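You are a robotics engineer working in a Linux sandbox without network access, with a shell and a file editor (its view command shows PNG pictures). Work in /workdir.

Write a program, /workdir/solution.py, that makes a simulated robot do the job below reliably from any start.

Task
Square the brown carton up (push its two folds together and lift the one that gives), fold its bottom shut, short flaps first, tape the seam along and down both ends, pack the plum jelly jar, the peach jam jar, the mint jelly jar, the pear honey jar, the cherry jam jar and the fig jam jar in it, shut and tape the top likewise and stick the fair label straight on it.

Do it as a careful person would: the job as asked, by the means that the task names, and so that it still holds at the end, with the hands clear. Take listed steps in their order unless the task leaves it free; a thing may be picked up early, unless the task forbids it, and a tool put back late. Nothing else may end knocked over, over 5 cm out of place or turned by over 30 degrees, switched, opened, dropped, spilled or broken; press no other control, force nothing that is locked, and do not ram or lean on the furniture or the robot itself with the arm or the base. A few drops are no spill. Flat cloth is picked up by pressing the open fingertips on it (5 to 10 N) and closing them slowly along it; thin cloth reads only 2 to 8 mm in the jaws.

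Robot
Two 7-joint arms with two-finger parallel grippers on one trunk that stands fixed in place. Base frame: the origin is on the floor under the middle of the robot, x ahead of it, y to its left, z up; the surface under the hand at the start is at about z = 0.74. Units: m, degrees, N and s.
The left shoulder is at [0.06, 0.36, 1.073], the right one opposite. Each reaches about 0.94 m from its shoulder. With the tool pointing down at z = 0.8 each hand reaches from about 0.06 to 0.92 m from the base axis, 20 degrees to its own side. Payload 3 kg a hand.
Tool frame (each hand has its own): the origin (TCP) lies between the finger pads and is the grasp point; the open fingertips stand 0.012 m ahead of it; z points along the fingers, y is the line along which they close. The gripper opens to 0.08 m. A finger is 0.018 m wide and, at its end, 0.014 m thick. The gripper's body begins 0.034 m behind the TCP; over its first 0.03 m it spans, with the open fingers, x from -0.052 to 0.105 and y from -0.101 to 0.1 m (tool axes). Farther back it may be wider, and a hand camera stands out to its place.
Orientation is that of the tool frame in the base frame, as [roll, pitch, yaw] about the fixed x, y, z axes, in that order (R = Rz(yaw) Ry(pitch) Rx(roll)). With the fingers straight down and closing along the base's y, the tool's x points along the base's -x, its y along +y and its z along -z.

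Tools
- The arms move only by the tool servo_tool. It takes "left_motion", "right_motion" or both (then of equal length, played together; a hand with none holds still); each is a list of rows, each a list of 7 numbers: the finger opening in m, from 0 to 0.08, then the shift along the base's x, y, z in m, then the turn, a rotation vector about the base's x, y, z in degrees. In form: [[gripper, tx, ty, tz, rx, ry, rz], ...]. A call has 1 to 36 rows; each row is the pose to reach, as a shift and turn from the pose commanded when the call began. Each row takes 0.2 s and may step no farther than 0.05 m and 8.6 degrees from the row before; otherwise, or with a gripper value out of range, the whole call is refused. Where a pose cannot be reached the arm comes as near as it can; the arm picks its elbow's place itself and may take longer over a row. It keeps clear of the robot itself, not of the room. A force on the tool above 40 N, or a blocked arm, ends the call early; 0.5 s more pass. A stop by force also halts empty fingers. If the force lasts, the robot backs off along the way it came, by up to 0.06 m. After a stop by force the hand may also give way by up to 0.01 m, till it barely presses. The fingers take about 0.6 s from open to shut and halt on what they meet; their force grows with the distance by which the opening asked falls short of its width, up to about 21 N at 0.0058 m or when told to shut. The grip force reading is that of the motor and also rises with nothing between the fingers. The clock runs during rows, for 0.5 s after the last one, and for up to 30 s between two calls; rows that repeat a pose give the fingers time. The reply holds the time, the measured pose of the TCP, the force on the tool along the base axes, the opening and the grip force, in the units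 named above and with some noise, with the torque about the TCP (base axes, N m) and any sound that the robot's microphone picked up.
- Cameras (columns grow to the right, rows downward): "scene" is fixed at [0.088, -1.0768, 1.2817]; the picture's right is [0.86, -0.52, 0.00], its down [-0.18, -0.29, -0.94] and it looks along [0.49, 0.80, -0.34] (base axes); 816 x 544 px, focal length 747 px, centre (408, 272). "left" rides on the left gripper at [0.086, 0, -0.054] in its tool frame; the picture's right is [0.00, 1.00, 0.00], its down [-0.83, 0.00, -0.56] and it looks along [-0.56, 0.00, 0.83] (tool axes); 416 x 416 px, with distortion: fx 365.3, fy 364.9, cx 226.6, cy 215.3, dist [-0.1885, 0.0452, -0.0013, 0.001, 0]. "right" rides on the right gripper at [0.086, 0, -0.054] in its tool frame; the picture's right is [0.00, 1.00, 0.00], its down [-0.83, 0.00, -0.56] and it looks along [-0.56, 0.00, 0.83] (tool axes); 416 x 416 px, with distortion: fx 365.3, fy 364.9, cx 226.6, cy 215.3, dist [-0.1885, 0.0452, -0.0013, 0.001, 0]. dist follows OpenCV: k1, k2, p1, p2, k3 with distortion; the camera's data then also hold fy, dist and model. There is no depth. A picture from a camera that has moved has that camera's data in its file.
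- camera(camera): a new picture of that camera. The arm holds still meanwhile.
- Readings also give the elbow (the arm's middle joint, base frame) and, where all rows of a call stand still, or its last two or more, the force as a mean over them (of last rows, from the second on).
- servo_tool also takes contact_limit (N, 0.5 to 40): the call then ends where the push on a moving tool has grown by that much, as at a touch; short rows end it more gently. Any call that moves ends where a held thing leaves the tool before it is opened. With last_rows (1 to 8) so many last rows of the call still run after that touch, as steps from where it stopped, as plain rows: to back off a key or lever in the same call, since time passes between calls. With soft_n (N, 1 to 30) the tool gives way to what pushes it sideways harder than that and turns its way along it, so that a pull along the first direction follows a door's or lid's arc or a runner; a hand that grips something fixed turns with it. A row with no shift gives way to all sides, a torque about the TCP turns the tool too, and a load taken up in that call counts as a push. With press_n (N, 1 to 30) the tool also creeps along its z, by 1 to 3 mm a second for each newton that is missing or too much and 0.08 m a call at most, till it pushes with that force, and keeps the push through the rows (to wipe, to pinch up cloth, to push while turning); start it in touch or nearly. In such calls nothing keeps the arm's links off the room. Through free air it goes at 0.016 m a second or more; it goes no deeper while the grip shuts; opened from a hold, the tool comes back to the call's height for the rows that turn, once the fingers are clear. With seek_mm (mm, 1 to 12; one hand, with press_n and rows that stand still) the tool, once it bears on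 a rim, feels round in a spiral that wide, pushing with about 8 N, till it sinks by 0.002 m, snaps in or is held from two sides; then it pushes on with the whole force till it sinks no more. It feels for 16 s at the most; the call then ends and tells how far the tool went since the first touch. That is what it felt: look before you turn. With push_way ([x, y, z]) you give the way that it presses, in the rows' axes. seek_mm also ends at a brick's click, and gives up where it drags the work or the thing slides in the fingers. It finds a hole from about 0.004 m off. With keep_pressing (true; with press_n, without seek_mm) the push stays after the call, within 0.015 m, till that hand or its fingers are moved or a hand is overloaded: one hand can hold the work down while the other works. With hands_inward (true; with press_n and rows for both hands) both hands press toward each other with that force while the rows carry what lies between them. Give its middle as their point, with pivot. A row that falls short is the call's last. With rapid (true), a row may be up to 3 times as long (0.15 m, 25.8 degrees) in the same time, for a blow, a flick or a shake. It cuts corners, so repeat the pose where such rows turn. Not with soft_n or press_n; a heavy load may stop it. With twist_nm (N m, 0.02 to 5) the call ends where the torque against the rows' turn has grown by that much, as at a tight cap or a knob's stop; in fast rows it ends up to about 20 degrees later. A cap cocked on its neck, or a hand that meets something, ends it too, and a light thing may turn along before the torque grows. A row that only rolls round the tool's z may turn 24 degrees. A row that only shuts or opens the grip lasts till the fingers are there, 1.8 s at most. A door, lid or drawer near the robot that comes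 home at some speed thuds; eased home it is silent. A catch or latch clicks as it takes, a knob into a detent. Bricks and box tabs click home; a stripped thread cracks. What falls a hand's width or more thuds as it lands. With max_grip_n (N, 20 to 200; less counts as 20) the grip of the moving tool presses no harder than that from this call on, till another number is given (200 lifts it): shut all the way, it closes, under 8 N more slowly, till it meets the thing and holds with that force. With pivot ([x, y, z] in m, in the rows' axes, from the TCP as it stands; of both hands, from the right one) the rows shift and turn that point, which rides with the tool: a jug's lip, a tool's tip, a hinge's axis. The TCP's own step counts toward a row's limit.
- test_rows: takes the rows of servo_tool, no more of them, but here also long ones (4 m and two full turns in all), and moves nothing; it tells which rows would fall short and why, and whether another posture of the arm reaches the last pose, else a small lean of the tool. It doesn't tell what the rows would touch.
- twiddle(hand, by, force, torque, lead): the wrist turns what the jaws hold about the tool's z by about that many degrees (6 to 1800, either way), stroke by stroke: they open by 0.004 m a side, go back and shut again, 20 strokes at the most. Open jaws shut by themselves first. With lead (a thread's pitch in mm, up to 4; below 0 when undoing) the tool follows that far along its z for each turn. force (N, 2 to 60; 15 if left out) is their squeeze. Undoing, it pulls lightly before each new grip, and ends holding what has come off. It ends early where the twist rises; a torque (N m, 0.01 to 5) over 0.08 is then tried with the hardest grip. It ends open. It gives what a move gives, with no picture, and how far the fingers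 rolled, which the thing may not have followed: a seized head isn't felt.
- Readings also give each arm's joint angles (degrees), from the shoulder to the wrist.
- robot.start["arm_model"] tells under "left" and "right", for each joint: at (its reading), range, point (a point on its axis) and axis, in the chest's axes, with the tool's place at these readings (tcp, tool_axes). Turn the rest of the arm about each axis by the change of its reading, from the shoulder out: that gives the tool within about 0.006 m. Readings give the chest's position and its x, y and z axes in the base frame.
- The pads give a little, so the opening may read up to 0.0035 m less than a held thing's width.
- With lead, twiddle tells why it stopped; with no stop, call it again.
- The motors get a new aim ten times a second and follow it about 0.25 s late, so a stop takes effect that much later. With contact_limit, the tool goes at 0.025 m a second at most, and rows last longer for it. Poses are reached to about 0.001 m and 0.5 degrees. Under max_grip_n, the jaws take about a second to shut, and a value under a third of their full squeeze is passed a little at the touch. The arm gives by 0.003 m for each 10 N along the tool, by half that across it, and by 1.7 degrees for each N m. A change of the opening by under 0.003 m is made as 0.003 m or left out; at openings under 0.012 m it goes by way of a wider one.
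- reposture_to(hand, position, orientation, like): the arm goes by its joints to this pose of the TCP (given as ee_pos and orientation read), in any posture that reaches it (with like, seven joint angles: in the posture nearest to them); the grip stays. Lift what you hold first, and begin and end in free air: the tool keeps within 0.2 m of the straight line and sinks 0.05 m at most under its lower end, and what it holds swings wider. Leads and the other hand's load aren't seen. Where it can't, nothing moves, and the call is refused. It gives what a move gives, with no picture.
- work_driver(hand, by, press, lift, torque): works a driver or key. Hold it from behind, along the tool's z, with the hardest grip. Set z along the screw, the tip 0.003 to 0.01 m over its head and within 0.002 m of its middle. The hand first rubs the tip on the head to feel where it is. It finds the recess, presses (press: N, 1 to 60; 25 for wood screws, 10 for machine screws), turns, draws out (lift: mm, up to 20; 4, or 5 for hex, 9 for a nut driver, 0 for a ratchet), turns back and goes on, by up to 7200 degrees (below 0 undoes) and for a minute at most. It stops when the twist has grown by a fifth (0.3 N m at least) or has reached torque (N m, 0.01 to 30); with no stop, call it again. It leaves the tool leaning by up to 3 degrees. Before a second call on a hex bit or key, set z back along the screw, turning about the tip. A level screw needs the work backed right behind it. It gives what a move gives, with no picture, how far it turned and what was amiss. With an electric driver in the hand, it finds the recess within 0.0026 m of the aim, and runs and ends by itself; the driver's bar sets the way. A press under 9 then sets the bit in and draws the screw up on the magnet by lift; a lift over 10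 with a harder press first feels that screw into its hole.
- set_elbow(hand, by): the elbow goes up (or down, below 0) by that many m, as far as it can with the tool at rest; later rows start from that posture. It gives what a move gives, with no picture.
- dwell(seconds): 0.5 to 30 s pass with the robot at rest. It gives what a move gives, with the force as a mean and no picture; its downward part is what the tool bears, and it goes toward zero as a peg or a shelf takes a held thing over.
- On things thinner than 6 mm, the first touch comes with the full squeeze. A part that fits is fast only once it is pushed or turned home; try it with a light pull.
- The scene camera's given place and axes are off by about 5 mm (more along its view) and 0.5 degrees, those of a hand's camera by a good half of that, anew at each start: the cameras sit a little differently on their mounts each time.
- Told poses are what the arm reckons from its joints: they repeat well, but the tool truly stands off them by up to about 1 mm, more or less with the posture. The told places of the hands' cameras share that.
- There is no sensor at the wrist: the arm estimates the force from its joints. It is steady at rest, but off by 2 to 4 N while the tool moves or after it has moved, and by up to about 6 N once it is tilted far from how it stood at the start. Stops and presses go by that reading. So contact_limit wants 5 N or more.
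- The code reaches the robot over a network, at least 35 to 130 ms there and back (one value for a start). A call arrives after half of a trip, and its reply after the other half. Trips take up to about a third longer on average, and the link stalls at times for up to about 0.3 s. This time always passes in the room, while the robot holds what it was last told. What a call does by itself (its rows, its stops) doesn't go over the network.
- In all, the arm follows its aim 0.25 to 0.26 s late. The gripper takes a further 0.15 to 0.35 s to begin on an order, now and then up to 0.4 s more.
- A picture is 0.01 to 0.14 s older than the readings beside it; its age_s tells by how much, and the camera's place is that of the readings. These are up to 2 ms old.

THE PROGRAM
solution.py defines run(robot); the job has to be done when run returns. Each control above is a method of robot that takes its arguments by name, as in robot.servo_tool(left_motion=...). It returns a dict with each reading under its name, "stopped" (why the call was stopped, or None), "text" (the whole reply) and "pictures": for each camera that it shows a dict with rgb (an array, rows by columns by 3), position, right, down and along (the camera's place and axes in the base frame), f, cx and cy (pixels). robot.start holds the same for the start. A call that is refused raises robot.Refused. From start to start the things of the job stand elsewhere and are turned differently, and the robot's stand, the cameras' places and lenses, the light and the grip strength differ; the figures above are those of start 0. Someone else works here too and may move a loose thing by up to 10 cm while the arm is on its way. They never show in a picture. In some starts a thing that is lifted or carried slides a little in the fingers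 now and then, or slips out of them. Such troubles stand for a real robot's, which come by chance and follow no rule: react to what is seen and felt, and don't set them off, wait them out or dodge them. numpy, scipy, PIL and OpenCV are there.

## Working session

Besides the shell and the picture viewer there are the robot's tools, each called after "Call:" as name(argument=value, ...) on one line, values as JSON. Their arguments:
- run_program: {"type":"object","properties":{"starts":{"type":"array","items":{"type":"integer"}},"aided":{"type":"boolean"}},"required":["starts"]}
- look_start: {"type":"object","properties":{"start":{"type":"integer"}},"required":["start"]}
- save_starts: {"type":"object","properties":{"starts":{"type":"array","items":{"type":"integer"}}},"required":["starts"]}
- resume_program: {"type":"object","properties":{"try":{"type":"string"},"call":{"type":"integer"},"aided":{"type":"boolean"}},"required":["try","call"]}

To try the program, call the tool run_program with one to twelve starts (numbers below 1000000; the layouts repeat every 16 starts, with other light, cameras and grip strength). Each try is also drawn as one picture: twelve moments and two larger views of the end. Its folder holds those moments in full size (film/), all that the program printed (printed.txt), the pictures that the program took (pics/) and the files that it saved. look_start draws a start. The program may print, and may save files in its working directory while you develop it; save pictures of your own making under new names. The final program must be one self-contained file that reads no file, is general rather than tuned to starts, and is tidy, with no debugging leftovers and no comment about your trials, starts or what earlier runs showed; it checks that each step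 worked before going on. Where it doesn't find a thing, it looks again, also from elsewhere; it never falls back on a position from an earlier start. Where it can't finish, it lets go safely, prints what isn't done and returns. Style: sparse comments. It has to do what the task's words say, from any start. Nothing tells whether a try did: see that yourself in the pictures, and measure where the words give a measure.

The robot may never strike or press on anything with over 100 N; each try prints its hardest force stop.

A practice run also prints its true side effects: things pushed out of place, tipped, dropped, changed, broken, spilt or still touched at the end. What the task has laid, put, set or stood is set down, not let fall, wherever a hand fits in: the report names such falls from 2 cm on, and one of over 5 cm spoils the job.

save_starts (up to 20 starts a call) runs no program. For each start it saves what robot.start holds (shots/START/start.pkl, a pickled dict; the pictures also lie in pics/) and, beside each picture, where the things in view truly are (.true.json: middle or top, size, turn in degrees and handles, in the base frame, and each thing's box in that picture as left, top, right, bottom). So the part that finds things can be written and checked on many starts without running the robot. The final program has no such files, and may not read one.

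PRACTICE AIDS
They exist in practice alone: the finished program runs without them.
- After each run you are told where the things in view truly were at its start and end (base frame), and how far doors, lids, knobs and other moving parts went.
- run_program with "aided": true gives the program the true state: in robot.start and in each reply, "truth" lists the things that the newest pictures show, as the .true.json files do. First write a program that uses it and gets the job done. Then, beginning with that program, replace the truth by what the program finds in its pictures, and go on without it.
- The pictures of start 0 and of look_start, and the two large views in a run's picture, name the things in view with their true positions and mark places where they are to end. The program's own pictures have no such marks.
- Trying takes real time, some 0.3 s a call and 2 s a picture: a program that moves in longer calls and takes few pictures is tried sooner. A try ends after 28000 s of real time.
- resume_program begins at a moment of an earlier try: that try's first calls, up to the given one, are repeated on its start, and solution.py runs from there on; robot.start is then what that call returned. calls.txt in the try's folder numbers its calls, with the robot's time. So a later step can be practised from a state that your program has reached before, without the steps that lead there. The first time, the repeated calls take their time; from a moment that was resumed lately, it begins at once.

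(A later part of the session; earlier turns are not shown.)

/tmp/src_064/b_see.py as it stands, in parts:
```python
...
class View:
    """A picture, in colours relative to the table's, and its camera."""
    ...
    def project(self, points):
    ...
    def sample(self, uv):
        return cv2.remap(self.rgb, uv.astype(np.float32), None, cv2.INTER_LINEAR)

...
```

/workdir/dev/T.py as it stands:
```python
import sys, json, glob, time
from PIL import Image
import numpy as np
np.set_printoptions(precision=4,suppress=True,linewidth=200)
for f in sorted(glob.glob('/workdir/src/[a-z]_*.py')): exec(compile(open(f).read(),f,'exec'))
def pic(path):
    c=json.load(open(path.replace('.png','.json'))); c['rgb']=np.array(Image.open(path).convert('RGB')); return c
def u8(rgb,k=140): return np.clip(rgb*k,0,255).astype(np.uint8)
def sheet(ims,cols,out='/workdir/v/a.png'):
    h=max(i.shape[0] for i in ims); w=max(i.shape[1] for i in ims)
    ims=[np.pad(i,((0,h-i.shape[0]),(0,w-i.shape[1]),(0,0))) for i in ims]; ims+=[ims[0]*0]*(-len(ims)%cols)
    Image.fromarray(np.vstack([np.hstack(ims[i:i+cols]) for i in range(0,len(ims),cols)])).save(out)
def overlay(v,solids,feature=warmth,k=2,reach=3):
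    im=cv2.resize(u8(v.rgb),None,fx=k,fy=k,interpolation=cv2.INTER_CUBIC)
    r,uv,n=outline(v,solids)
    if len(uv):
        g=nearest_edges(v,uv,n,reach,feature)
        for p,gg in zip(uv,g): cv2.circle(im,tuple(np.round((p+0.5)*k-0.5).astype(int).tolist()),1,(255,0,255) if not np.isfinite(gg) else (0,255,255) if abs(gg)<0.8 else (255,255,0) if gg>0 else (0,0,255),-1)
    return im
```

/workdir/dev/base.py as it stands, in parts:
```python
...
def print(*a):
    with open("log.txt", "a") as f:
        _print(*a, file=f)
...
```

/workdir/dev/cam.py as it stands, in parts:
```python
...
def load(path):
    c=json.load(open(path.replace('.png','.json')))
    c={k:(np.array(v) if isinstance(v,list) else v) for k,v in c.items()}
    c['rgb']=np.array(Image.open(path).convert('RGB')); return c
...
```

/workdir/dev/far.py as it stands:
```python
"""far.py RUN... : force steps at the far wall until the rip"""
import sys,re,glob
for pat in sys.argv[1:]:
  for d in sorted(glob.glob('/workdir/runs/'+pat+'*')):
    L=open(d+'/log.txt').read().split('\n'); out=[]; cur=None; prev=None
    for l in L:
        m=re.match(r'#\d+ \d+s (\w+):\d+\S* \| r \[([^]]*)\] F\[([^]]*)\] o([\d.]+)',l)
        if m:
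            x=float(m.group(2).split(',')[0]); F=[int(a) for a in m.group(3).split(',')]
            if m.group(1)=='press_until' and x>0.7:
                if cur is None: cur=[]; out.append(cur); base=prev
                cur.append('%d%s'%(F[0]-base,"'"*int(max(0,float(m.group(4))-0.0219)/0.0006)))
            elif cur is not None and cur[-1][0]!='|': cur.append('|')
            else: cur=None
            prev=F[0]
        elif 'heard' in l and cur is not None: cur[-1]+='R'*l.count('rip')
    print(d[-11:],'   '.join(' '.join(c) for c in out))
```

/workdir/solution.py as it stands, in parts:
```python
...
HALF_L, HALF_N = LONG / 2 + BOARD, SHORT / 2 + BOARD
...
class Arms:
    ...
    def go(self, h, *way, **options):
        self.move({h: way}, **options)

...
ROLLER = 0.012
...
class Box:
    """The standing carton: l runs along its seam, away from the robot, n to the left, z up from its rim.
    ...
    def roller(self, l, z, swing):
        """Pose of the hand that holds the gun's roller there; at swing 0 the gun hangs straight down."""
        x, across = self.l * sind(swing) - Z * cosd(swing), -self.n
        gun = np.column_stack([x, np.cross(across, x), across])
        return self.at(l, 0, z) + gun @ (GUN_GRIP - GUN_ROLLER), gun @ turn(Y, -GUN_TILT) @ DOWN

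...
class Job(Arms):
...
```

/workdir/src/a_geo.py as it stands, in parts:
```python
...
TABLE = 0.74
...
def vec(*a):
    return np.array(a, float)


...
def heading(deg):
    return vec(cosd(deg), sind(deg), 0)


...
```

```bash
cd /workdir; grep -n "STEP 6" runs/065_start56/log.txt; awk '/STEP 6/,/STEP 7/' runs/065_start56/log.txt | cut -c1-190 | head -60
```

```text
170:=== STEP 6 taping the bottom, after call 189, real 674 s
=== STEP 6 taping the bottom, after call 189, real 674 s
#190 334s overlook:825<see_box:844 | l [0.569,0.057,1.223] F[0,-1,0] o0.0800 m63/4 | r [0.569,-0.245,1.223] F[1,-1,1] o0.0796 m69/4  C[0.658,-0.169,0.859] -11.0/90 bbf:50 bw:92 fbf:51 lbf:94
  FIT@192 [ 0.6736 -0.0948] [-11.   88.4  80.   80.   47.8  50.7] share [0.81, 0.91, 0.92] sd [0.3 0.2] [0.2 0.3 0.  0.  1.4 0.8] err [-0.6  1.7] dyaw -0.0  C[0.658,-0.169,0.859] -11.0/90 bb
#193 337s lay_tape:1192<tape:1186 | l [0.601,-0.08,1.048] F[-2,0,0] o0.0800 m70/4 | r [0.581,-0.45,1.1] F[0,2,2] o0.0796 m54/4  C[0.658,-0.169,0.859] -11.0/90 bbf:50 bw:92 fbf:51 lbf:94 ltf:
#194 338s lay_tape:1193<tape:1186 | l [0.601,-0.08,0.976] F[-1,-1,1] o0.0800 m72/2  C[0.658,-0.169,0.859] -11.0/90 bbf:50 bw:92 fbf:51 lbf:94 ltf:0 lw:88 rbf:93
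#195 339s lay_tape:1195<tape:1186 | l [0.601,-0.079,0.96] F[0,-1,2] o0.0722 m71/2  C[0.658,-0.169,0.859] -11.0/90 bbf:50 bw:92 fbf:51 lbf:94 ltf:0 lw:88 rbf:93
#196 340s lay_tape:1195<tape:1186 | l [0.601,-0.08,0.95] F[0,-1,3] o0.0530 m70/2  C[0.658,-0.168,0.859] -11.0/90 bbf:57 bw:92 fbf:58 lbf:94 ltf:0 lw:88 rbf:93
#197 342s lay_tape:1195<tape:1186 | l [0.601,-0.08,0.939] F[0,-2,5] o0.0410 m69/2  C[0.658,-0.168,0.859] -11.0/90 bbf:71 bw:92 fbf:72 lbf:94 ltf:0 lw:88 rbf:93
#198 344s lay_tape:1196<tape:1186 | l [0.601,-0.081,0.92] F[-2,-1,9] o0.0355 m68/2  C[0.658,-0.168,0.859] -11.0/90 bbf:90 bw:92 fbf:90 lbf:94 ltf:0 lw:88 rbf:93
#199 345s hover_over_gun:1133<take_gun:1141 | r [0.707,-0.525,0.934] F[0,1,2] o0.0398 m70/2  C[0.658,-0.168,0.859] -11.0/90 bbf:90 bw:92 fbf:90 lbf:94 ltf:0 lw:88 rbf:93
  FIT@200 [ 0.6787 -0.5185] [-15.8   0.1] share [0.72] sd [0.5 0.3] [0.2 0. ] err [-0.8  0.4] dyaw 0.2 
#201 347s hover_over_gun:1133<take_gun:1141 | r [0.711,-0.528,0.934] F[1,-1,2] o0.0398 m69/2  C[0.658,-0.168,0.859] -11.0/90 bbf:90 bw:92 fbf:90 lbf:94 ltf:0 lw:88 rbf:93
  FIT@202 [ 0.6784 -0.5182] [-15.8   0.1] share [0.72] sd [0.5 0.3] [0.2 0. ] err [-1.   0.7] dyaw 0.2 
#203 349s take_gun:1143<lay_tape:1197 | r [0.711,-0.527,0.804] F[-1,0,1] o0.0398 m48/6  C[0.658,-0.168,0.859] -11.0/90 bbf:90 bw:92 fbf:90 lbf:94 ltf:0 lw:88
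#204 351s take_gun:1144<lay_tape:1197 | r [0.711,-0.528,0.764] F[1,0,3] o0.0398 m45/6  C[0.658,-0.168,0.859] -11.0/90 bbf:90 bw:92 fbf:90 lbf:94 ltf:0 lw:88
#205 352s shut:542<take_gun:1145 | r [0.711,-0.527,0.763] F[2,-1,0] o0.0218 m45/6  C[0.658,-0.168,0.859] -11.0/90 bbf:90 bw:92 fbf:90 lbf:94 ltf:0 lw:88
#206 354s take_gun:1150<lay_tape:1197 | r [0.71,-0.527,0.914] F[0,1,-4] o0.0218 m60/6  C[0.658,-0.168,0.859] -11.0/90 bbf:90 bw:92 fbf:90 lbf:94 ltf:0 lw:88
#207 358s lay_tape:1199<tape:1186 | r [0.804,-0.116,1.173] F[0,0,-5] o0.0218 m55/4  C[0.658,-0.168,0.859] -11.0/90 bbf:90 bw:92 fbf:90 lbf:94 ltf:0 lw:88
#208 360s lay_tape:1200<tape:1186 | r [0.791,-0.113,1.042] F[-1,0,-4] o0.0218 m61/2  C[0.658,-0.168,0.859] -11.0/90 bbf:90 bw:92 fbf:90 lbf:94 ltf:0 lw:88
#209 362s press_until:1162<lay_tape:1201 | r [0.782,-0.112,1.042] F[2,0,-3] o0.0218 m63/2  C[0.658,-0.168,0.859] -11.0/90 bbf:90 bw:92 fbf:90 lbf:94 ltf:0 lw:88
#210 362s press_until:1162<lay_tape:1201 | r [0.78,-0.112,1.043] F[3,0,-4] o0.0218 m63/2  C[0.658,-0.168,0.859] -11.0/90 bbf:90 bw:92 fbf:90 lbf:94 ltf:0 lw:88
#211 363s press_until:1162<lay_tape:1201 | r [0.778,-0.111,1.043] F[6,0,-4] o0.0218 m64/2  C[0.657,-0.168,0.859] -11.0/90 bbf:90 bw:92 fbf:90 lbf:94 ltf:0 lw:88
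#212 364s press_until:1162<lay_tape:1201 | r [0.775,-0.111,1.043] F[7,0,-4] o0.0222 m64/2  C[0.657,-0.168,0.859] -11.0/90 bbf:90 bw:92 fbf:90 lbf:94 ltf:0 lw:88
#213 365s press_until:1162<lay_tape:1201 | r [0.772,-0.111,1.043] F[7,0,-4] o0.0226 m65/2  C[0.657,-0.168,0.859] -11.0/90 bbf:90 bw:92 fbf:90 lbf:94 ltf:0 lw:88
#214 366s press_until:1162<lay_tape:1201 | r [0.77,-0.11,1.044] F[7,0,-3] o0.0230 m65/2  C[0.657,-0.168,0.859] -11.0/90 bbf:90 bw:92 fbf:90 lbf:94 ltf:0 lw:88
    SLID red tape gun [-0.4  2.7 -1.4]
#215 367s press_until:1162<lay_tape:1201 | r [0.767,-0.109,1.044] F[8,0,-5] o0.0230 m66/2  C[0.657,-0.168,0.859] -11.0/90 bbf:90 bw:92 fbf:90 lbf:94 ltf:0 lw:88
#216 369s lay_tape:1203<tape:1186 | r [0.757,-0.107,1.076] F[5,1,-7] o0.0238 m70/2  C[0.657,-0.168,0.859] -11.0/90 bbf:90 bw:92 fbf:90 lbf:94 ltf:0 lw:88
    TEXT heard: rip
#217 372s lay_tape:1204<tape:1186 | r [0.787,-0.112,1.102] F[0,2,-4] o0.0218 m57/7  C[0.658,-0.168,0.859] -11.0/90 bbf:90 bw:92 fbf:90 lbf:94 ltf:0 lw:88
#218 374s lay_tape:1207<tape:1186 | r [0.788,-0.113,1.101] F[0,2,12] o0.0218 m57/7  C[0.658,-0.168,0.859] -11.0/90 bbf:90 bw:92 fbf:90 lbf:94 ltf:0 lw:88
    TEXT heard: rip
#219 375s lay_tape:1209<tape:1186 | r [0.758,-0.108,1.099] F[4,1,10] o0.0218 m55/7  C[0.658,-0.168,0.859] -11.0/90 bbf:90 bw:92 fbf:90 lbf:94 ltf:0 lw:88
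    SLID red tape gun [-2.5 -1.3  1.2]
    TEXT heard: rip
#220 378s lay_tape:1212<tape:1186 | l [0.716,-0.038,0.926] F[-1,-1,1] o0.0694 m45/2  C[0.658,-0.168,0.859] -11.0/90 bbf:90 btf:1 bw:92 fbf:90 lbf:94 rbf:93
#221 380s lay_tape:1213<tape:1186 | l [0.716,-0.037,0.921] F[-3,0,11] o0.0694 m45/2  C[0.658,-0.168,0.859] -11.0/90 bbf:90 btf:1 bw:92 fbf:90 lbf:94 rbf:93
#222 386s lay_tape:1214<tape:1186 | r [0.545,-0.066,1.097] F[2,1,8] o0.0218 m36/4  C[0.658,-0.168,0.859] -11.0/90 bbf:90 btf:1 bw:92 fbf:90 lbf:94 rbf:93
    TEXT heard: rip, rip, rip, rip
#223 392s lay_tape:1216<tape:1186 | r [0.39,-0.036,0.972] F[0,2,-4] o0.0222 m9/4 q[-5,-8,40,164,150,69,-61]  C[0.659,-0.168,0.859] -11.0/90 bbf:90 btf:1 bw:92 fbf:90 lbf:94 rbf:93
#224 395s lay_tape:1218<tape:1186 | l [0.715,-0.043,0.92] F[0,-1,9] o0.0694 m43/4  C[0.659,-0.166,0.859] -11.0/90 bbf:90 btf:2 bw:92 fbf:90 lbf:94 rbf:93
#225 396s press_until:1162<lay_tape:1219 | r [0.395,-0.036,0.972] F[-4,3,-6] o0.0222 m10/4 q[-5,-7,40,163,149,69,-61]  C[0.659,-0.166,0.859] -11.0/90 bbf:90 btf:2 bw:92 fbf:90 lbf:94 rbf:93
    TEXT heard: rip
#226 398s lay_tape:1221<tape:1186 | r [0.397,-0.036,0.939] F[-5,2,-3] o0.0222 m12/4  C[0.661,-0.167,0.859] -10.0/90 bbf:90 btf:2 bw:92 fbf:90 lbf:94 rbf:93
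    TEXT heard: rip, rip
#227 401s lay_tape:1222<tape:1186 | r [0.467,-0.05,1.021] F[-1,1,-5] o0.0222 m22/4  C[0.661,-0.167,0.859] -10.0/90 bbf:90 btf:2 bw:92 fbf:90 lbf:94 rbf:93
#228 402s press_until:1162<lay_tape:1224 | r [0.475,-0.052,1.023] F[-1,0,-5] o0.0222 m23/4  C[0.661,-0.167,0.859] -10.0/90 bbf:90 btf:2 bw:92 fbf:90 lbf:94 rbf:93
#229 403s press_until:1162<lay_tape:1224 | r [0.476,-0.052,1.024] F[-2,0,-5] o0.0222 m23/4  C[0.661,-0.167,0.859] -10.0/90 bbf:90 btf:2 bw:92 fbf:90 lbf:94 rbf:93
#230 404s press_until:1162<lay_tape:1224 | r [0.478,-0.052,1.023] F[-5,1,-4] o0.0222 m24/4  C[0.661,-0.167,0.859] -10.0/90 bbf:90 btf:2 bw:92 fbf:90 lbf:94 rbf:93
    TEXT heard: snap
#231 405s lay_tape:1225<tape:1186 | r [0.442,-0.046,1.02] F[2,0,-5] o0.0222 m18/4  C[0.661,-0.167,0.859] -10.0/90 bbf:90 btf:2 bw:92 fbf:90 lbf:94 rbf:93
#232 410s lay_tape:1226<tape:1186 | r [0.501,-0.399,1.145] F[0,2,-4] o0.0226 m35/4  C[0.66,-0.167,0.859] -10.0/90 bbf:90 btf:2 bw:92 fbf:90 lbf:94 rbf:93
    TEXT the left forearm leant on something, up to 5 N
#233 411s lay_tape:1227<tape:1186 | l [0.714,-0.043,1.08] F[0,-1,0] o0.0694 m26/4  C[0.66,-0.167,0.859] -10.0/90 bbf:90 bw:92 fbf:90 lbf:94 lw:88 rbf:93
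#234 416s put_down:785<put_gun_back:1155 | r [0.711,-0.526,0.785] F[1,-1,-4] o0.0226 m47/6  C[0.66,-0.167,0.859] -10.0/90 bbf:90 bw:92 fbf:90 lbf:94 lw:88 rbf:93
#235 417s lower:529<set_down:789 | r [0.711,-0.527,0.765] F[0,2,-2] o0.0226 m45/6  C[0.66,-0.167,0.859] -10.0/90 bbf:90 bw:92 fbf:90 lbf:94 lw:88 rbf:93
    SLID red tape gun [-0.5 -2.9  0.6]
#236 419s set_down:790<put_down:786 | r [0.711,-0.527,0.765] F[-1,1,1] o0.0386 m45/6  C[0.66,-0.167,0.859] -10.0/90 bbf:90 bw:92 fbf:90 lbf:94 lw:88 rbf:93
#237 420s set_down:792<put_down:786 | r [0.71,-0.527,0.79] F[0,1,-1] o0.0386 m47/6  C[0.66,-0.167,0.859] -10.0/90 bbf:90 bw:92 fbf:90 lbf:94 lw:88 rbf:93
#238 422s set_down:793<put_down:786 | r [0.71,-0.527,0.915] F[0,0,1] o0.0386 m59/6  C[0.66,-0.167,0.859] -10.0/90 bbf:90 bw:92 fbf:90 lbf:94 lw:88 rbf:93
```

```bash
cd /workdir; ls runs/065_start56 | grep -v "fit\|state"; head -c 600 runs/065_start56/calls.txt; python dev/far.py 064 063; for d in runs/064_start* runs/065_start*; do echo -n "$d "; grep "shut.*take_gun" $d/log.txt | grep -o " o0.0[0-9]*" | tr -d '\n'; echo -n " jar "; grep "shut.*take_jar" $d/log.txt | head -3| grep -o " o0.0[0-9]*" | tr -d '\n'; echo; done
```

```text
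calls.txt
film
film.png
log.txt
pics
printed.txt
solution.py
1 1.0 s servo_tool
2 1.1 s camera
3 2.8 s servo_tool
4 2.9 s camera
5 3.9 s servo_tool
6 4.0 s camera
7 4.9 s servo_tool
8 5.0 s camera
9 7.4 s servo_tool
10 7.5 s camera
11 8.6 s servo_tool
12 10.4 s servo_tool
13 12.1 s servo_tool
14 13.5 s servo_tool
15 16.7 s servo_tool
16 18.5 s servo_tool
17 19.8 s servo_tool
18 21.1 s servo_tool
19 22.3 s servo_tool
20 25.1 s servo_tool
21 25.2 s camera
22 26.3 s servo_tool
23 28.1 s servo_tool
24 30.0 s servo_tool
25 31.2 s servo_tool
26 34.3 s servo_tool
27 36.1 s servo_tool
28 37.4 s servo_tool
29 38.6 s servo_tool
30 39.7 s servo_tool
31 42.9 s serv064_start32 2 4 6R |R   2 4 4R |R
064_start33 1 3 5 6 7 7' 7' 8'' |R   2 4 5R |R
064_start34 1 4 6R |R   3 4 5R |R
064_start35 2 4 6R |R   1 4 5R |R
064_start36 2 4 7 8 8 |R   2R |R
064_start37 1 4 6R |R   2 4 4R |R
064_start38 2 4 6 6 8 6' 8' 8'' |R   1 4 6R |R   1 1 6R |R
064_start39 2 5 8R |R   2R |R
064_start40 
064_start41 -1 1 3R |R   4 6R |R
063_start16 3 6R |R   2 4R |R
063_start17 2 4 6R |R   2R |R
063_start18 3R |   2 3 7R |R   1 3R |R
063_start19 2 3R |R   -1 2 4R |R
063_start20 
063_start22 1 3R |R   1 3R |R
063_start24 0 3 5R |R   2 6R |R
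063_start25 
runs/064_start32  o0.0220 o0.0220 jar  o0.0519 o0.0512 o0.0516
runs/064_start33  o0.0219 o0.0219 jar  o0.0513 o0.0516 o0.0513
runs/064_start34  o0.0218 o0.0218 jar  o0.0514 o0.0511 o0.0514
runs/064_start35  o0.0220 o0.0220 jar  o0.0519 o0.0513 o0.0517
runs/064_start36  o0.0221 o0.0221 jar  o0.0515 o0.0515 o0.0518
runs/064_start37  o0.0220 o0.0220 jar  o0.0518 o0.0518 o0.0511
runs/064_start38  o0.0220 o0.0220 o0.0220 jar  o0.0518 o0.0514 o0.0514
runs/064_start39  o0.0220 o0.0220 jar  o0.0521 o0.0518 o0.0515
runs/064_start40  o0.0221 jar  o0.0511 o0.0521 o0.0509
runs/064_start41  o0.0221 o0.0221 jar  o0.0520 o0.0512 o0.0515
runs/065_start48  o0.0220 o0.0220 jar  o0.0000 o0.0517 o0.0517
runs/065_start49  o0.0221 jar  o0.0512 o0.0517 o0.0510
runs/065_start50  o0.0220 o0.0220 jar  o0.0515 o0.0510 o0.0513
runs/065_start51  o0.0221 o0.0221 jar  o0.0521 o0.0514 o0.0518
runs/065_start52  o0.0220 o0.0220 jar  o0.0517 o0.0513 o0.0519
runs/065_start53  o0.0220 o0.0220 o0.0220 jar  o0.0520 o0.0520 o0.0520
runs/065_start54  o0.0220 o0.0220 jar  o0.0517 o0.0513 o0.0517
runs/065_start55  o0.0219 o0.0219 o0.0219 jar  o0.0519 o0.0519 o0.0516
runs/065_start56  o0.0218 o0.0218 o0.0218 o0.0218 jar  o0.0515 o0.0519 o0.0519
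runs/065_start57  o0.0218 o0.0218 jar  o0.0519 o0.0511 o0.0000
runs/065_start65  o0.0218 o0.0218 jar  o0.0518 o0.0514 o0.0511
runs/065_start67  o0.0221 o0.0221 jar  o0.0521 o0.0000 o0.0518
```

```bash
cd /workdir; cat > /tmp/gp.py <<'E'
import sys; sys.path.insert(0,'/workdir/dev')
exec(open('/workdir/dev/T.py').read())
ims=[]
for f in ('runs/065_start56/pics/202_right.png','runs/065_start56/pics/008_right.png'):
    v=View(pic(f)); g=vec(0.6784,-0.5182,-15.8)
    for z in (TABLE+0.003,TABLE+0.028,TABLE+0.052):
        xs,ys=np.meshgrid(np.arange(0.03,0.25,0.0005),np.arange(0.10,-0.08,-0.0005))
        P=vec(*g[:2],z)+xs[...,None]*heading(g[2])+ys[...,None]*heading(g[2]+90)
        im=u8(v.sample(v.project(P))).copy()
        px=lambda x,y:(int((x-0.03)/0.0005),int((0.10-y)/0.0005))
        cv2.circle(im,px(0.208,-0.034),24,(0,255,255),1); cv2.circle(im,px(0.166,-0.036),2,(255,255,0),-1)
        ims.append(im)
sheet(ims,3)
E
ls runs/065_start56/pics | grep -E "^(20[0-3]|00[6-9])" | grep png; python /tmp/gp.py
```

```text
006_left.png
008_right.png
200_right.pngTraceback (most recent call last):
  File "/tmp/gp.py", line 5, in <module>
    v=View(pic(f)); g=vec(0.6784,-0.5182,-15.8)
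           ~~~^^^
  File "<string>", line 7, in pic
FileNotFoundError: [Errno 2] No such file or directory: 'runs/065_start56/pics/202_right.json'
```

```bash
cd /workdir; sed -i 's/202_right/200_right/' /tmp/gp.py; python /tmp/gp.py; python - <<'E'
import pickle
S=pickle.load(open('/workdir/shots/0/start.pkl','rb')); print([k for k in S])
E
```

```text
['stopped', 'text', 'time', 'left_ee_pos', 'left_orientation', 'left_ft_force', 'left_ft_torque', 'left_opening', 'left_finger_force', 'left_joint angles', 'left_elbow', 'right_ee_pos', 'right_orientation', 'right_ft_force', 'right_ft_torque', 'right_opening', 'right_finger_force', 'right_joint angles', 'right_elbow', 'chest position', 'chest axes', 'pictures', 'arm_model']
```

View /workdir/v/a.png

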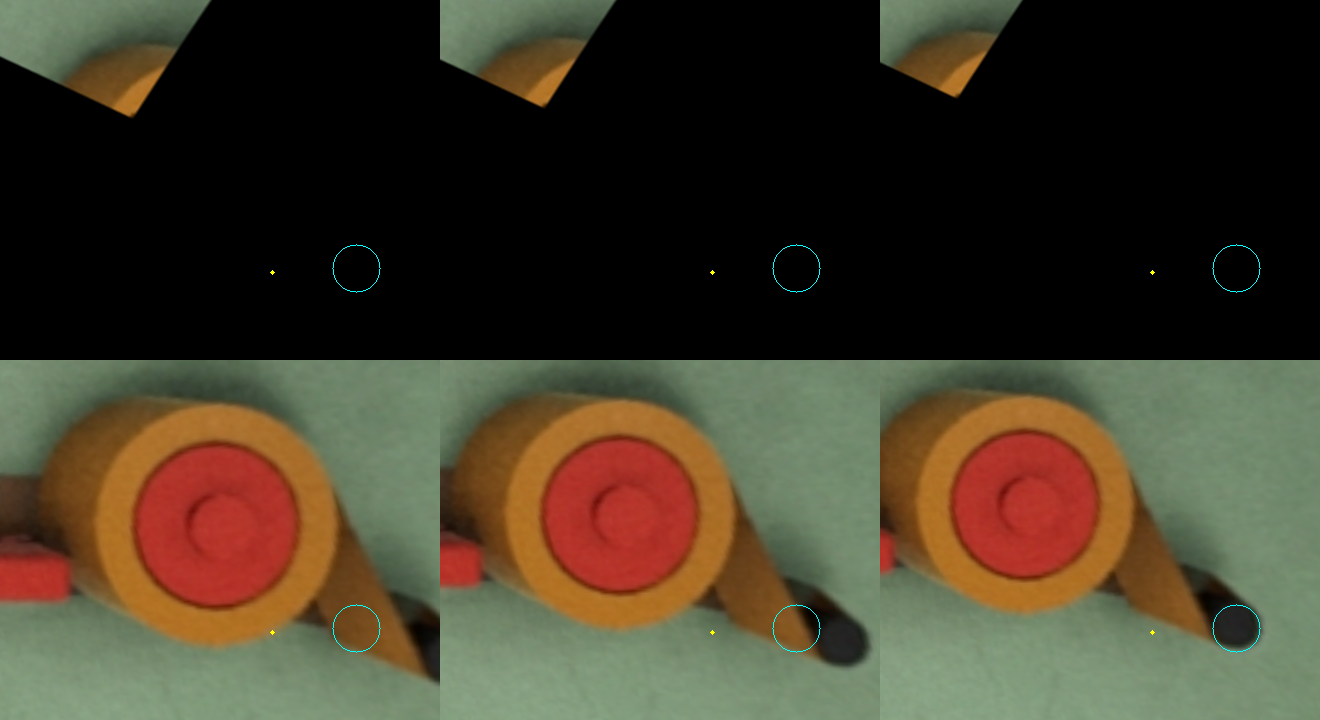

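```bash
cd /workdir; cat > /tmp/mkexp.py <<'E'
"""mkexp.py file : src + experiment run()"""
import sys,glob
src=''.join(open(f).read() for f in sorted(glob.glob('/workdir/src/[a-z]_*.py')))
open('/workdir/solution.py','w').write(src+'\n'+open(sys.argv[1]).read())
E
cat > /tmp/e1.py <<'E'
np.set_printoptions(precision=4,suppress=True,linewidth=200)
def run(robot):
    j=Job(robot); box=Box((0.6736,-0.0948,-11.0),False); end=HALF_L+ROLLER
    j.aim['right']=box.roller(end-0.002,-0.04,14); j.grip={'left':0.0355,'right':0.0}
    def rep(tag):
        s=j.state; g=[t for t in s.get('truth',[]) if 'gun' in t['name']]
        print(tag,np.round(s['right_ft_force'],1),np.round(s['right_ft_torque'],2),s['right_opening'],s['right_finger_force'],j.heard,[(t['centre'],t['yaw'],t['tilt']) for t in g])
    for dn,z in VAR:
        def P(d): 
            p,R=box.roller(end-d,z,14); return p+dn*box.n,R
        j.go('right',(j.aim['right'][0]+0.015*box.l,),P(-0.007),step=0.005); rep('back %s %s'%(dn,z))
        for d in (0.002,0.005,0.008,0.011,0.014):
            j.go('right',P(d),step=0.005); rep('  d %.3f'%d)
            if 'rip' in j.heard: break
        if 'rip' in j.heard: break
VAR=[(0,-0.04),(0,-0.042),(0.004,-0.04),(-0.004,-0.04),(0,-0.038),(0,-0.036),(0,-0.033)]
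E
python /tmp/mkexp.py /tmp/e1.py; grep -n "^209 \|^208 " runs/065_start56/calls.txt
```

```text
208:208 360.4 s servo_tool
209:209 361.5 s servo_tool
```

Call:
resume_program(try="065_start56", call=209, aided=true)

```text
start 56: the program ran to its end; ended at 398 s after 35 calls; force stops 0; side effects: fair carton back bottom is still touched; fair carton front bottom is still touched; fair gun is still touched; picture: runs/067_start56/film.png
truly, at the start (base frame, m): brown carton middle [0.712, -0.067, 0.742], turned -79.0 degrees; plum jelly jar middle [0.632, 0.163, 0.772], turned -55.0 degrees; brown carton inside top [0.673, -0.074, 0.816], turned -79.0 degrees; peach jam jar middle [0.744, 0.149, 0.772], turned -56.0 degrees; mint jelly jar middle [0.852, 0.137, 0.772], turned -85.0 degrees; pear honey jar middle [0.656, -0.355, 0.772], turned -138.0 degrees; cherry jam jar middle [0.755, -0.353, 0.772], turned -88.0 degrees; fig jam jar middle [0.898, -0.348, 0.772], turned -107.0 degrees; fair label middle [0.762, 0.269, 0.815], turned -70.0 degrees; brown carton back bottom flap middle [0.658, -0.225, 0.751], turned to 0.0 degrees (shut 90.0, open 0.0); brown carton right bottom flap middle [0.668, -0.256, 0.744], turned to -0.0 degrees (shut 90.0, open 0.0); brown carton front bottom flap middle [0.631, -0.082, 0.742], turned to 0.0 degrees (shut 90.0, open 0.0); brown carton back wall middle [0.739, -0.209, 0.751], turned to 178.0 degrees (shut 90.0, open 0.0); label feeder middle [0.793, 0.281, 0.777], turned -70.0 degrees; brown carton left bottom flap middle [0.628, -0.05, 0.748], turned to 0.0 degrees (shut 90.0, open 0.0); brown carton left wall middle [0.705, -0.035, 0.748], turned to 2.0 degrees (shut 90.0, open 0.0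)
truly, at the end (base frame, m): brown carton middle [0.657, -0.168, 0.859], turned -11.0 degrees; plum jelly jar middle [0.759, 0.52, 0.772], turned -36.0 degrees; brown carton inside top [0.671, -0.095, 0.899], turned -11.0 degrees; peach jam jar middle [0.679, 0.52, 0.772], turned -24.0 degrees; mint jelly jar middle [0.598, 0.52, 0.772], turned -70.0 degrees; pear honey jar middle [0.747, -0.721, 0.772], turned -139.0 degrees; cherry jam jar middle [0.672, -0.721, 0.772], turned -89.0 degrees; fig jam jar middle [0.597, -0.721, 0.772], turned -108.0 degrees; fair label middle [0.762, 0.269, 0.815], turned -70.0 degrees; brown carton left bottom flap middle [0.605, -0.084, 0.898], turned to 94.1 degrees (shut 90.0, open 0.0); red tape gun middle [0.802, -0.123, 1.013], turned -14.0 degrees; brown carton left wall middle [0.569, -0.075, 0.859], turned to 87.5 degrees (shut 90.0, open 0.0); brown carton front bottom flap middle [0.664, -0.132, 0.905], turned to 90.4 degrees (shut 90.0, open 0.0); brown carton back bottom flap middle [0.684, -0.06, 0.905], turned to 90.4 degrees (shut 90.0, open 0.0); brown carton back wall middle [0.691, -0.023, 0.859], turned to 92.5 degrees (shut 90.0, open 0.0); brown carton left top flap middle [0.57, -0.076, 0.78], turned to 0.2 degrees (shut 90.0, open 0.0)
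truly, parts that move: brown carton back bottom flap turns from 90 (shut) to 0 (open) degrees: 0 at the start, -5.2 to 90.4 on the way, 90.4 at the end; brown carton right bottom flap turns from 90 (shut) to 0 (open) degrees: -0 at the start, -0 to 153.7 on the way, 92.8 at the end; brown carton front bottom flap turns from 90 (shut) to 0 (open) degrees: 0 at the start, -1.4 to 90.4 on the way, 90.4 at the end; brown carton back wall turns from 90 (shut) to 0 (open) degrees: 178 at the start, 45 to 178 on the way, 92.5 at the end; brown carton left bottom flap turns from 90 (shut) to 0 (open) degrees: 0 at the start, 0 to 155.8 on the way, 94.1 at the end; brown carton left wall turns from 90 (shut) to 0 (open) degrees: 2 at the start, 2 to 135 on the way, 87.5 at the end; brown carton back top flap turns from 90 (shut) to 0 (open) degrees: 0 at the start, 0 to 0.1 on the way, 0.1 at the end; brown carton left top flap turns from 90 (shut) to 0 (open) degrees: 0 at the start, 0 to 0.2 on the way, 0.2 at the end
, -0.124, 1.01], -15.0, 89)]
  d 0.011 [ 7.7  0.9 -3. ] [-0.46 -0.51  0.  ] 0.0222 21.3  [([0.801, -0.123, 1.011], -14.0, 89)]
  d 0.014 [ 7.5 -0.4 -3.1] [-0.35 -0.54 -0.16] 0.0226 21.5  [([0.799, -0.123, 1.012], -14.0, 89)]
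back 0.004 -0.04 [-1.2  1.6 -6.1] [-0.25  0.06 -0.29] 0.0218 20.8  [([0.816, -0.121, 1.01], -15.0, 89)]
  d 0.002 [ 1.5  2.3 -4.8] [-0.31  0.21 -0.03] 0.0218 21.5  [([0.808, -0.12, 1.01], -15.0, 89)]
  d 0.005 [ 4.   0.5 -4.9] [-0.37 -0.2  -0.05] 0.0218 21.2  [([0.806, -0.119, 1.011], -15.0, 89)]
  d 0.008 [ 6.5  0.  -5.9] [-0.45 -0.54  0.02] 0.0218 20.9  [([0.804, -0.119, 1.012], -15.0, 89)]
  d 0.011 [ 7.2  1.7 -4.3] [-0.31 -0.59 -0.07] 0.0222 20.6  [([0.802, -0.119, 1.012], -14.0, 89)]
  d 0.014 [ 8.3  0.5 -3.2] [-0.44 -0.65  0.07] 0.0226 20.8  [([0.8, -0.119, 1.012], -14.0, 89)]
back -0.004 -0.04 [-0.8  2.2 -6.1] [-0.3   0.12 -0.11] 0.0218 20.6  [([0.816, -0.129, 1.01], -15.0, 89)]
  d 0.002 [ 1.4  1.3 -5. ] [-0.31  0.22  0.11] 0.0218 21.0  [([0.807, -0.127, 1.01], -15.0, 89)]
  d 0.005 [ 1.7  0.4 -5.3] [-0.5  -0.1  -0.07] 0.0218 21.1  [([0.805, -0.127, 1.01], -15.0, 89)]
  d 0.008 [ 6.   0.9 -3.3] [-0.42 -0.41 -0.09] 0.0218 21.2  [([0.803, -0.127, 1.01], -14.0, 89)]
  d 0.011 [ 6.3  0.9 -2.8] [-0.46 -0.55 -0.11] 0.0222 20.9  [([0.801, -0.127, 1.011], -14.0, 89)]
  d 0.014 [ 7.1  0.8 -3. ] [-0.44 -0.62 -0.08] 0.0226 21.1  [([0.799, -0.126, 1.011], -14.0, 89)]
back 0 -0.038 [-0.3  1.  -4.6] [-0.42  0.16 -0.13] 0.0218 21.0  [([0.816, -0.125, 1.01], -15.0, 89)]
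  d 0.002 [ 0.7  0.7 -5.5] [-0.32  0.17 -0.05] 0.0218 21.3  [([0.808, -0.124, 1.011], -15.0, 89)]
  d 0.005 [ 2.4  1.2 -5.1] [-0.46 -0.1  -0.14] 0.0218 21.1  [([0.806, -0.123, 1.011], -15.0, 89)]
  d 0.008 [ 4.6 -0.4 -6.3] [-0.34 -0.41 -0.11] 0.0218 21.0  [([0.804, -0.123, 1.011], -15.0, 89)]
  d 0.011 [ 5.7  1.1 -3. ] [-0.49 -0.61 -0.25] 0.0222 21.2  [([0.802, -0.123, 1.012], -14.0, 89)]
  d 0.014 [ 5.7 -0.3 -4.1] [-0.52 -0.49 -0.2 ] 0.0222 21.3  [([0.8, -0.122, 1.012], -14.0, 89)]
back 0 -0.036 [-0.7  1.3 -5.2] [-0.38  0.16 -0.2 ] 0.0218 21.1  [([0.817, -0.125, 1.012], -14.0, 89)]
  d 0.002 [ 1.9  1.  -5.3] [-0.31  0.08  0.05] 0.0218 20.6  [([0.808, -0.123, 1.012], -15.0, 89)]
  d 0.005 [ 2.8  1.1 -5.3] [-0.45 -0.12 -0.05] 0.0218 21.0  [([0.806, -0.123, 1.013], -14.0, 89)]
  d 0.008 [ 5.6  0.2 -4.7] [-0.43 -0.39  0.04] 0.0218 21.6  [([0.804, -0.123, 1.013], -14.0, 89)]
  d 0.011 [ 7.7 -0.6 -4.5] [-0.39 -0.52  0.02] 0.0222 21.4 heard: rip [([0.802, -0.123, 1.013], -14.0, 89)]
```

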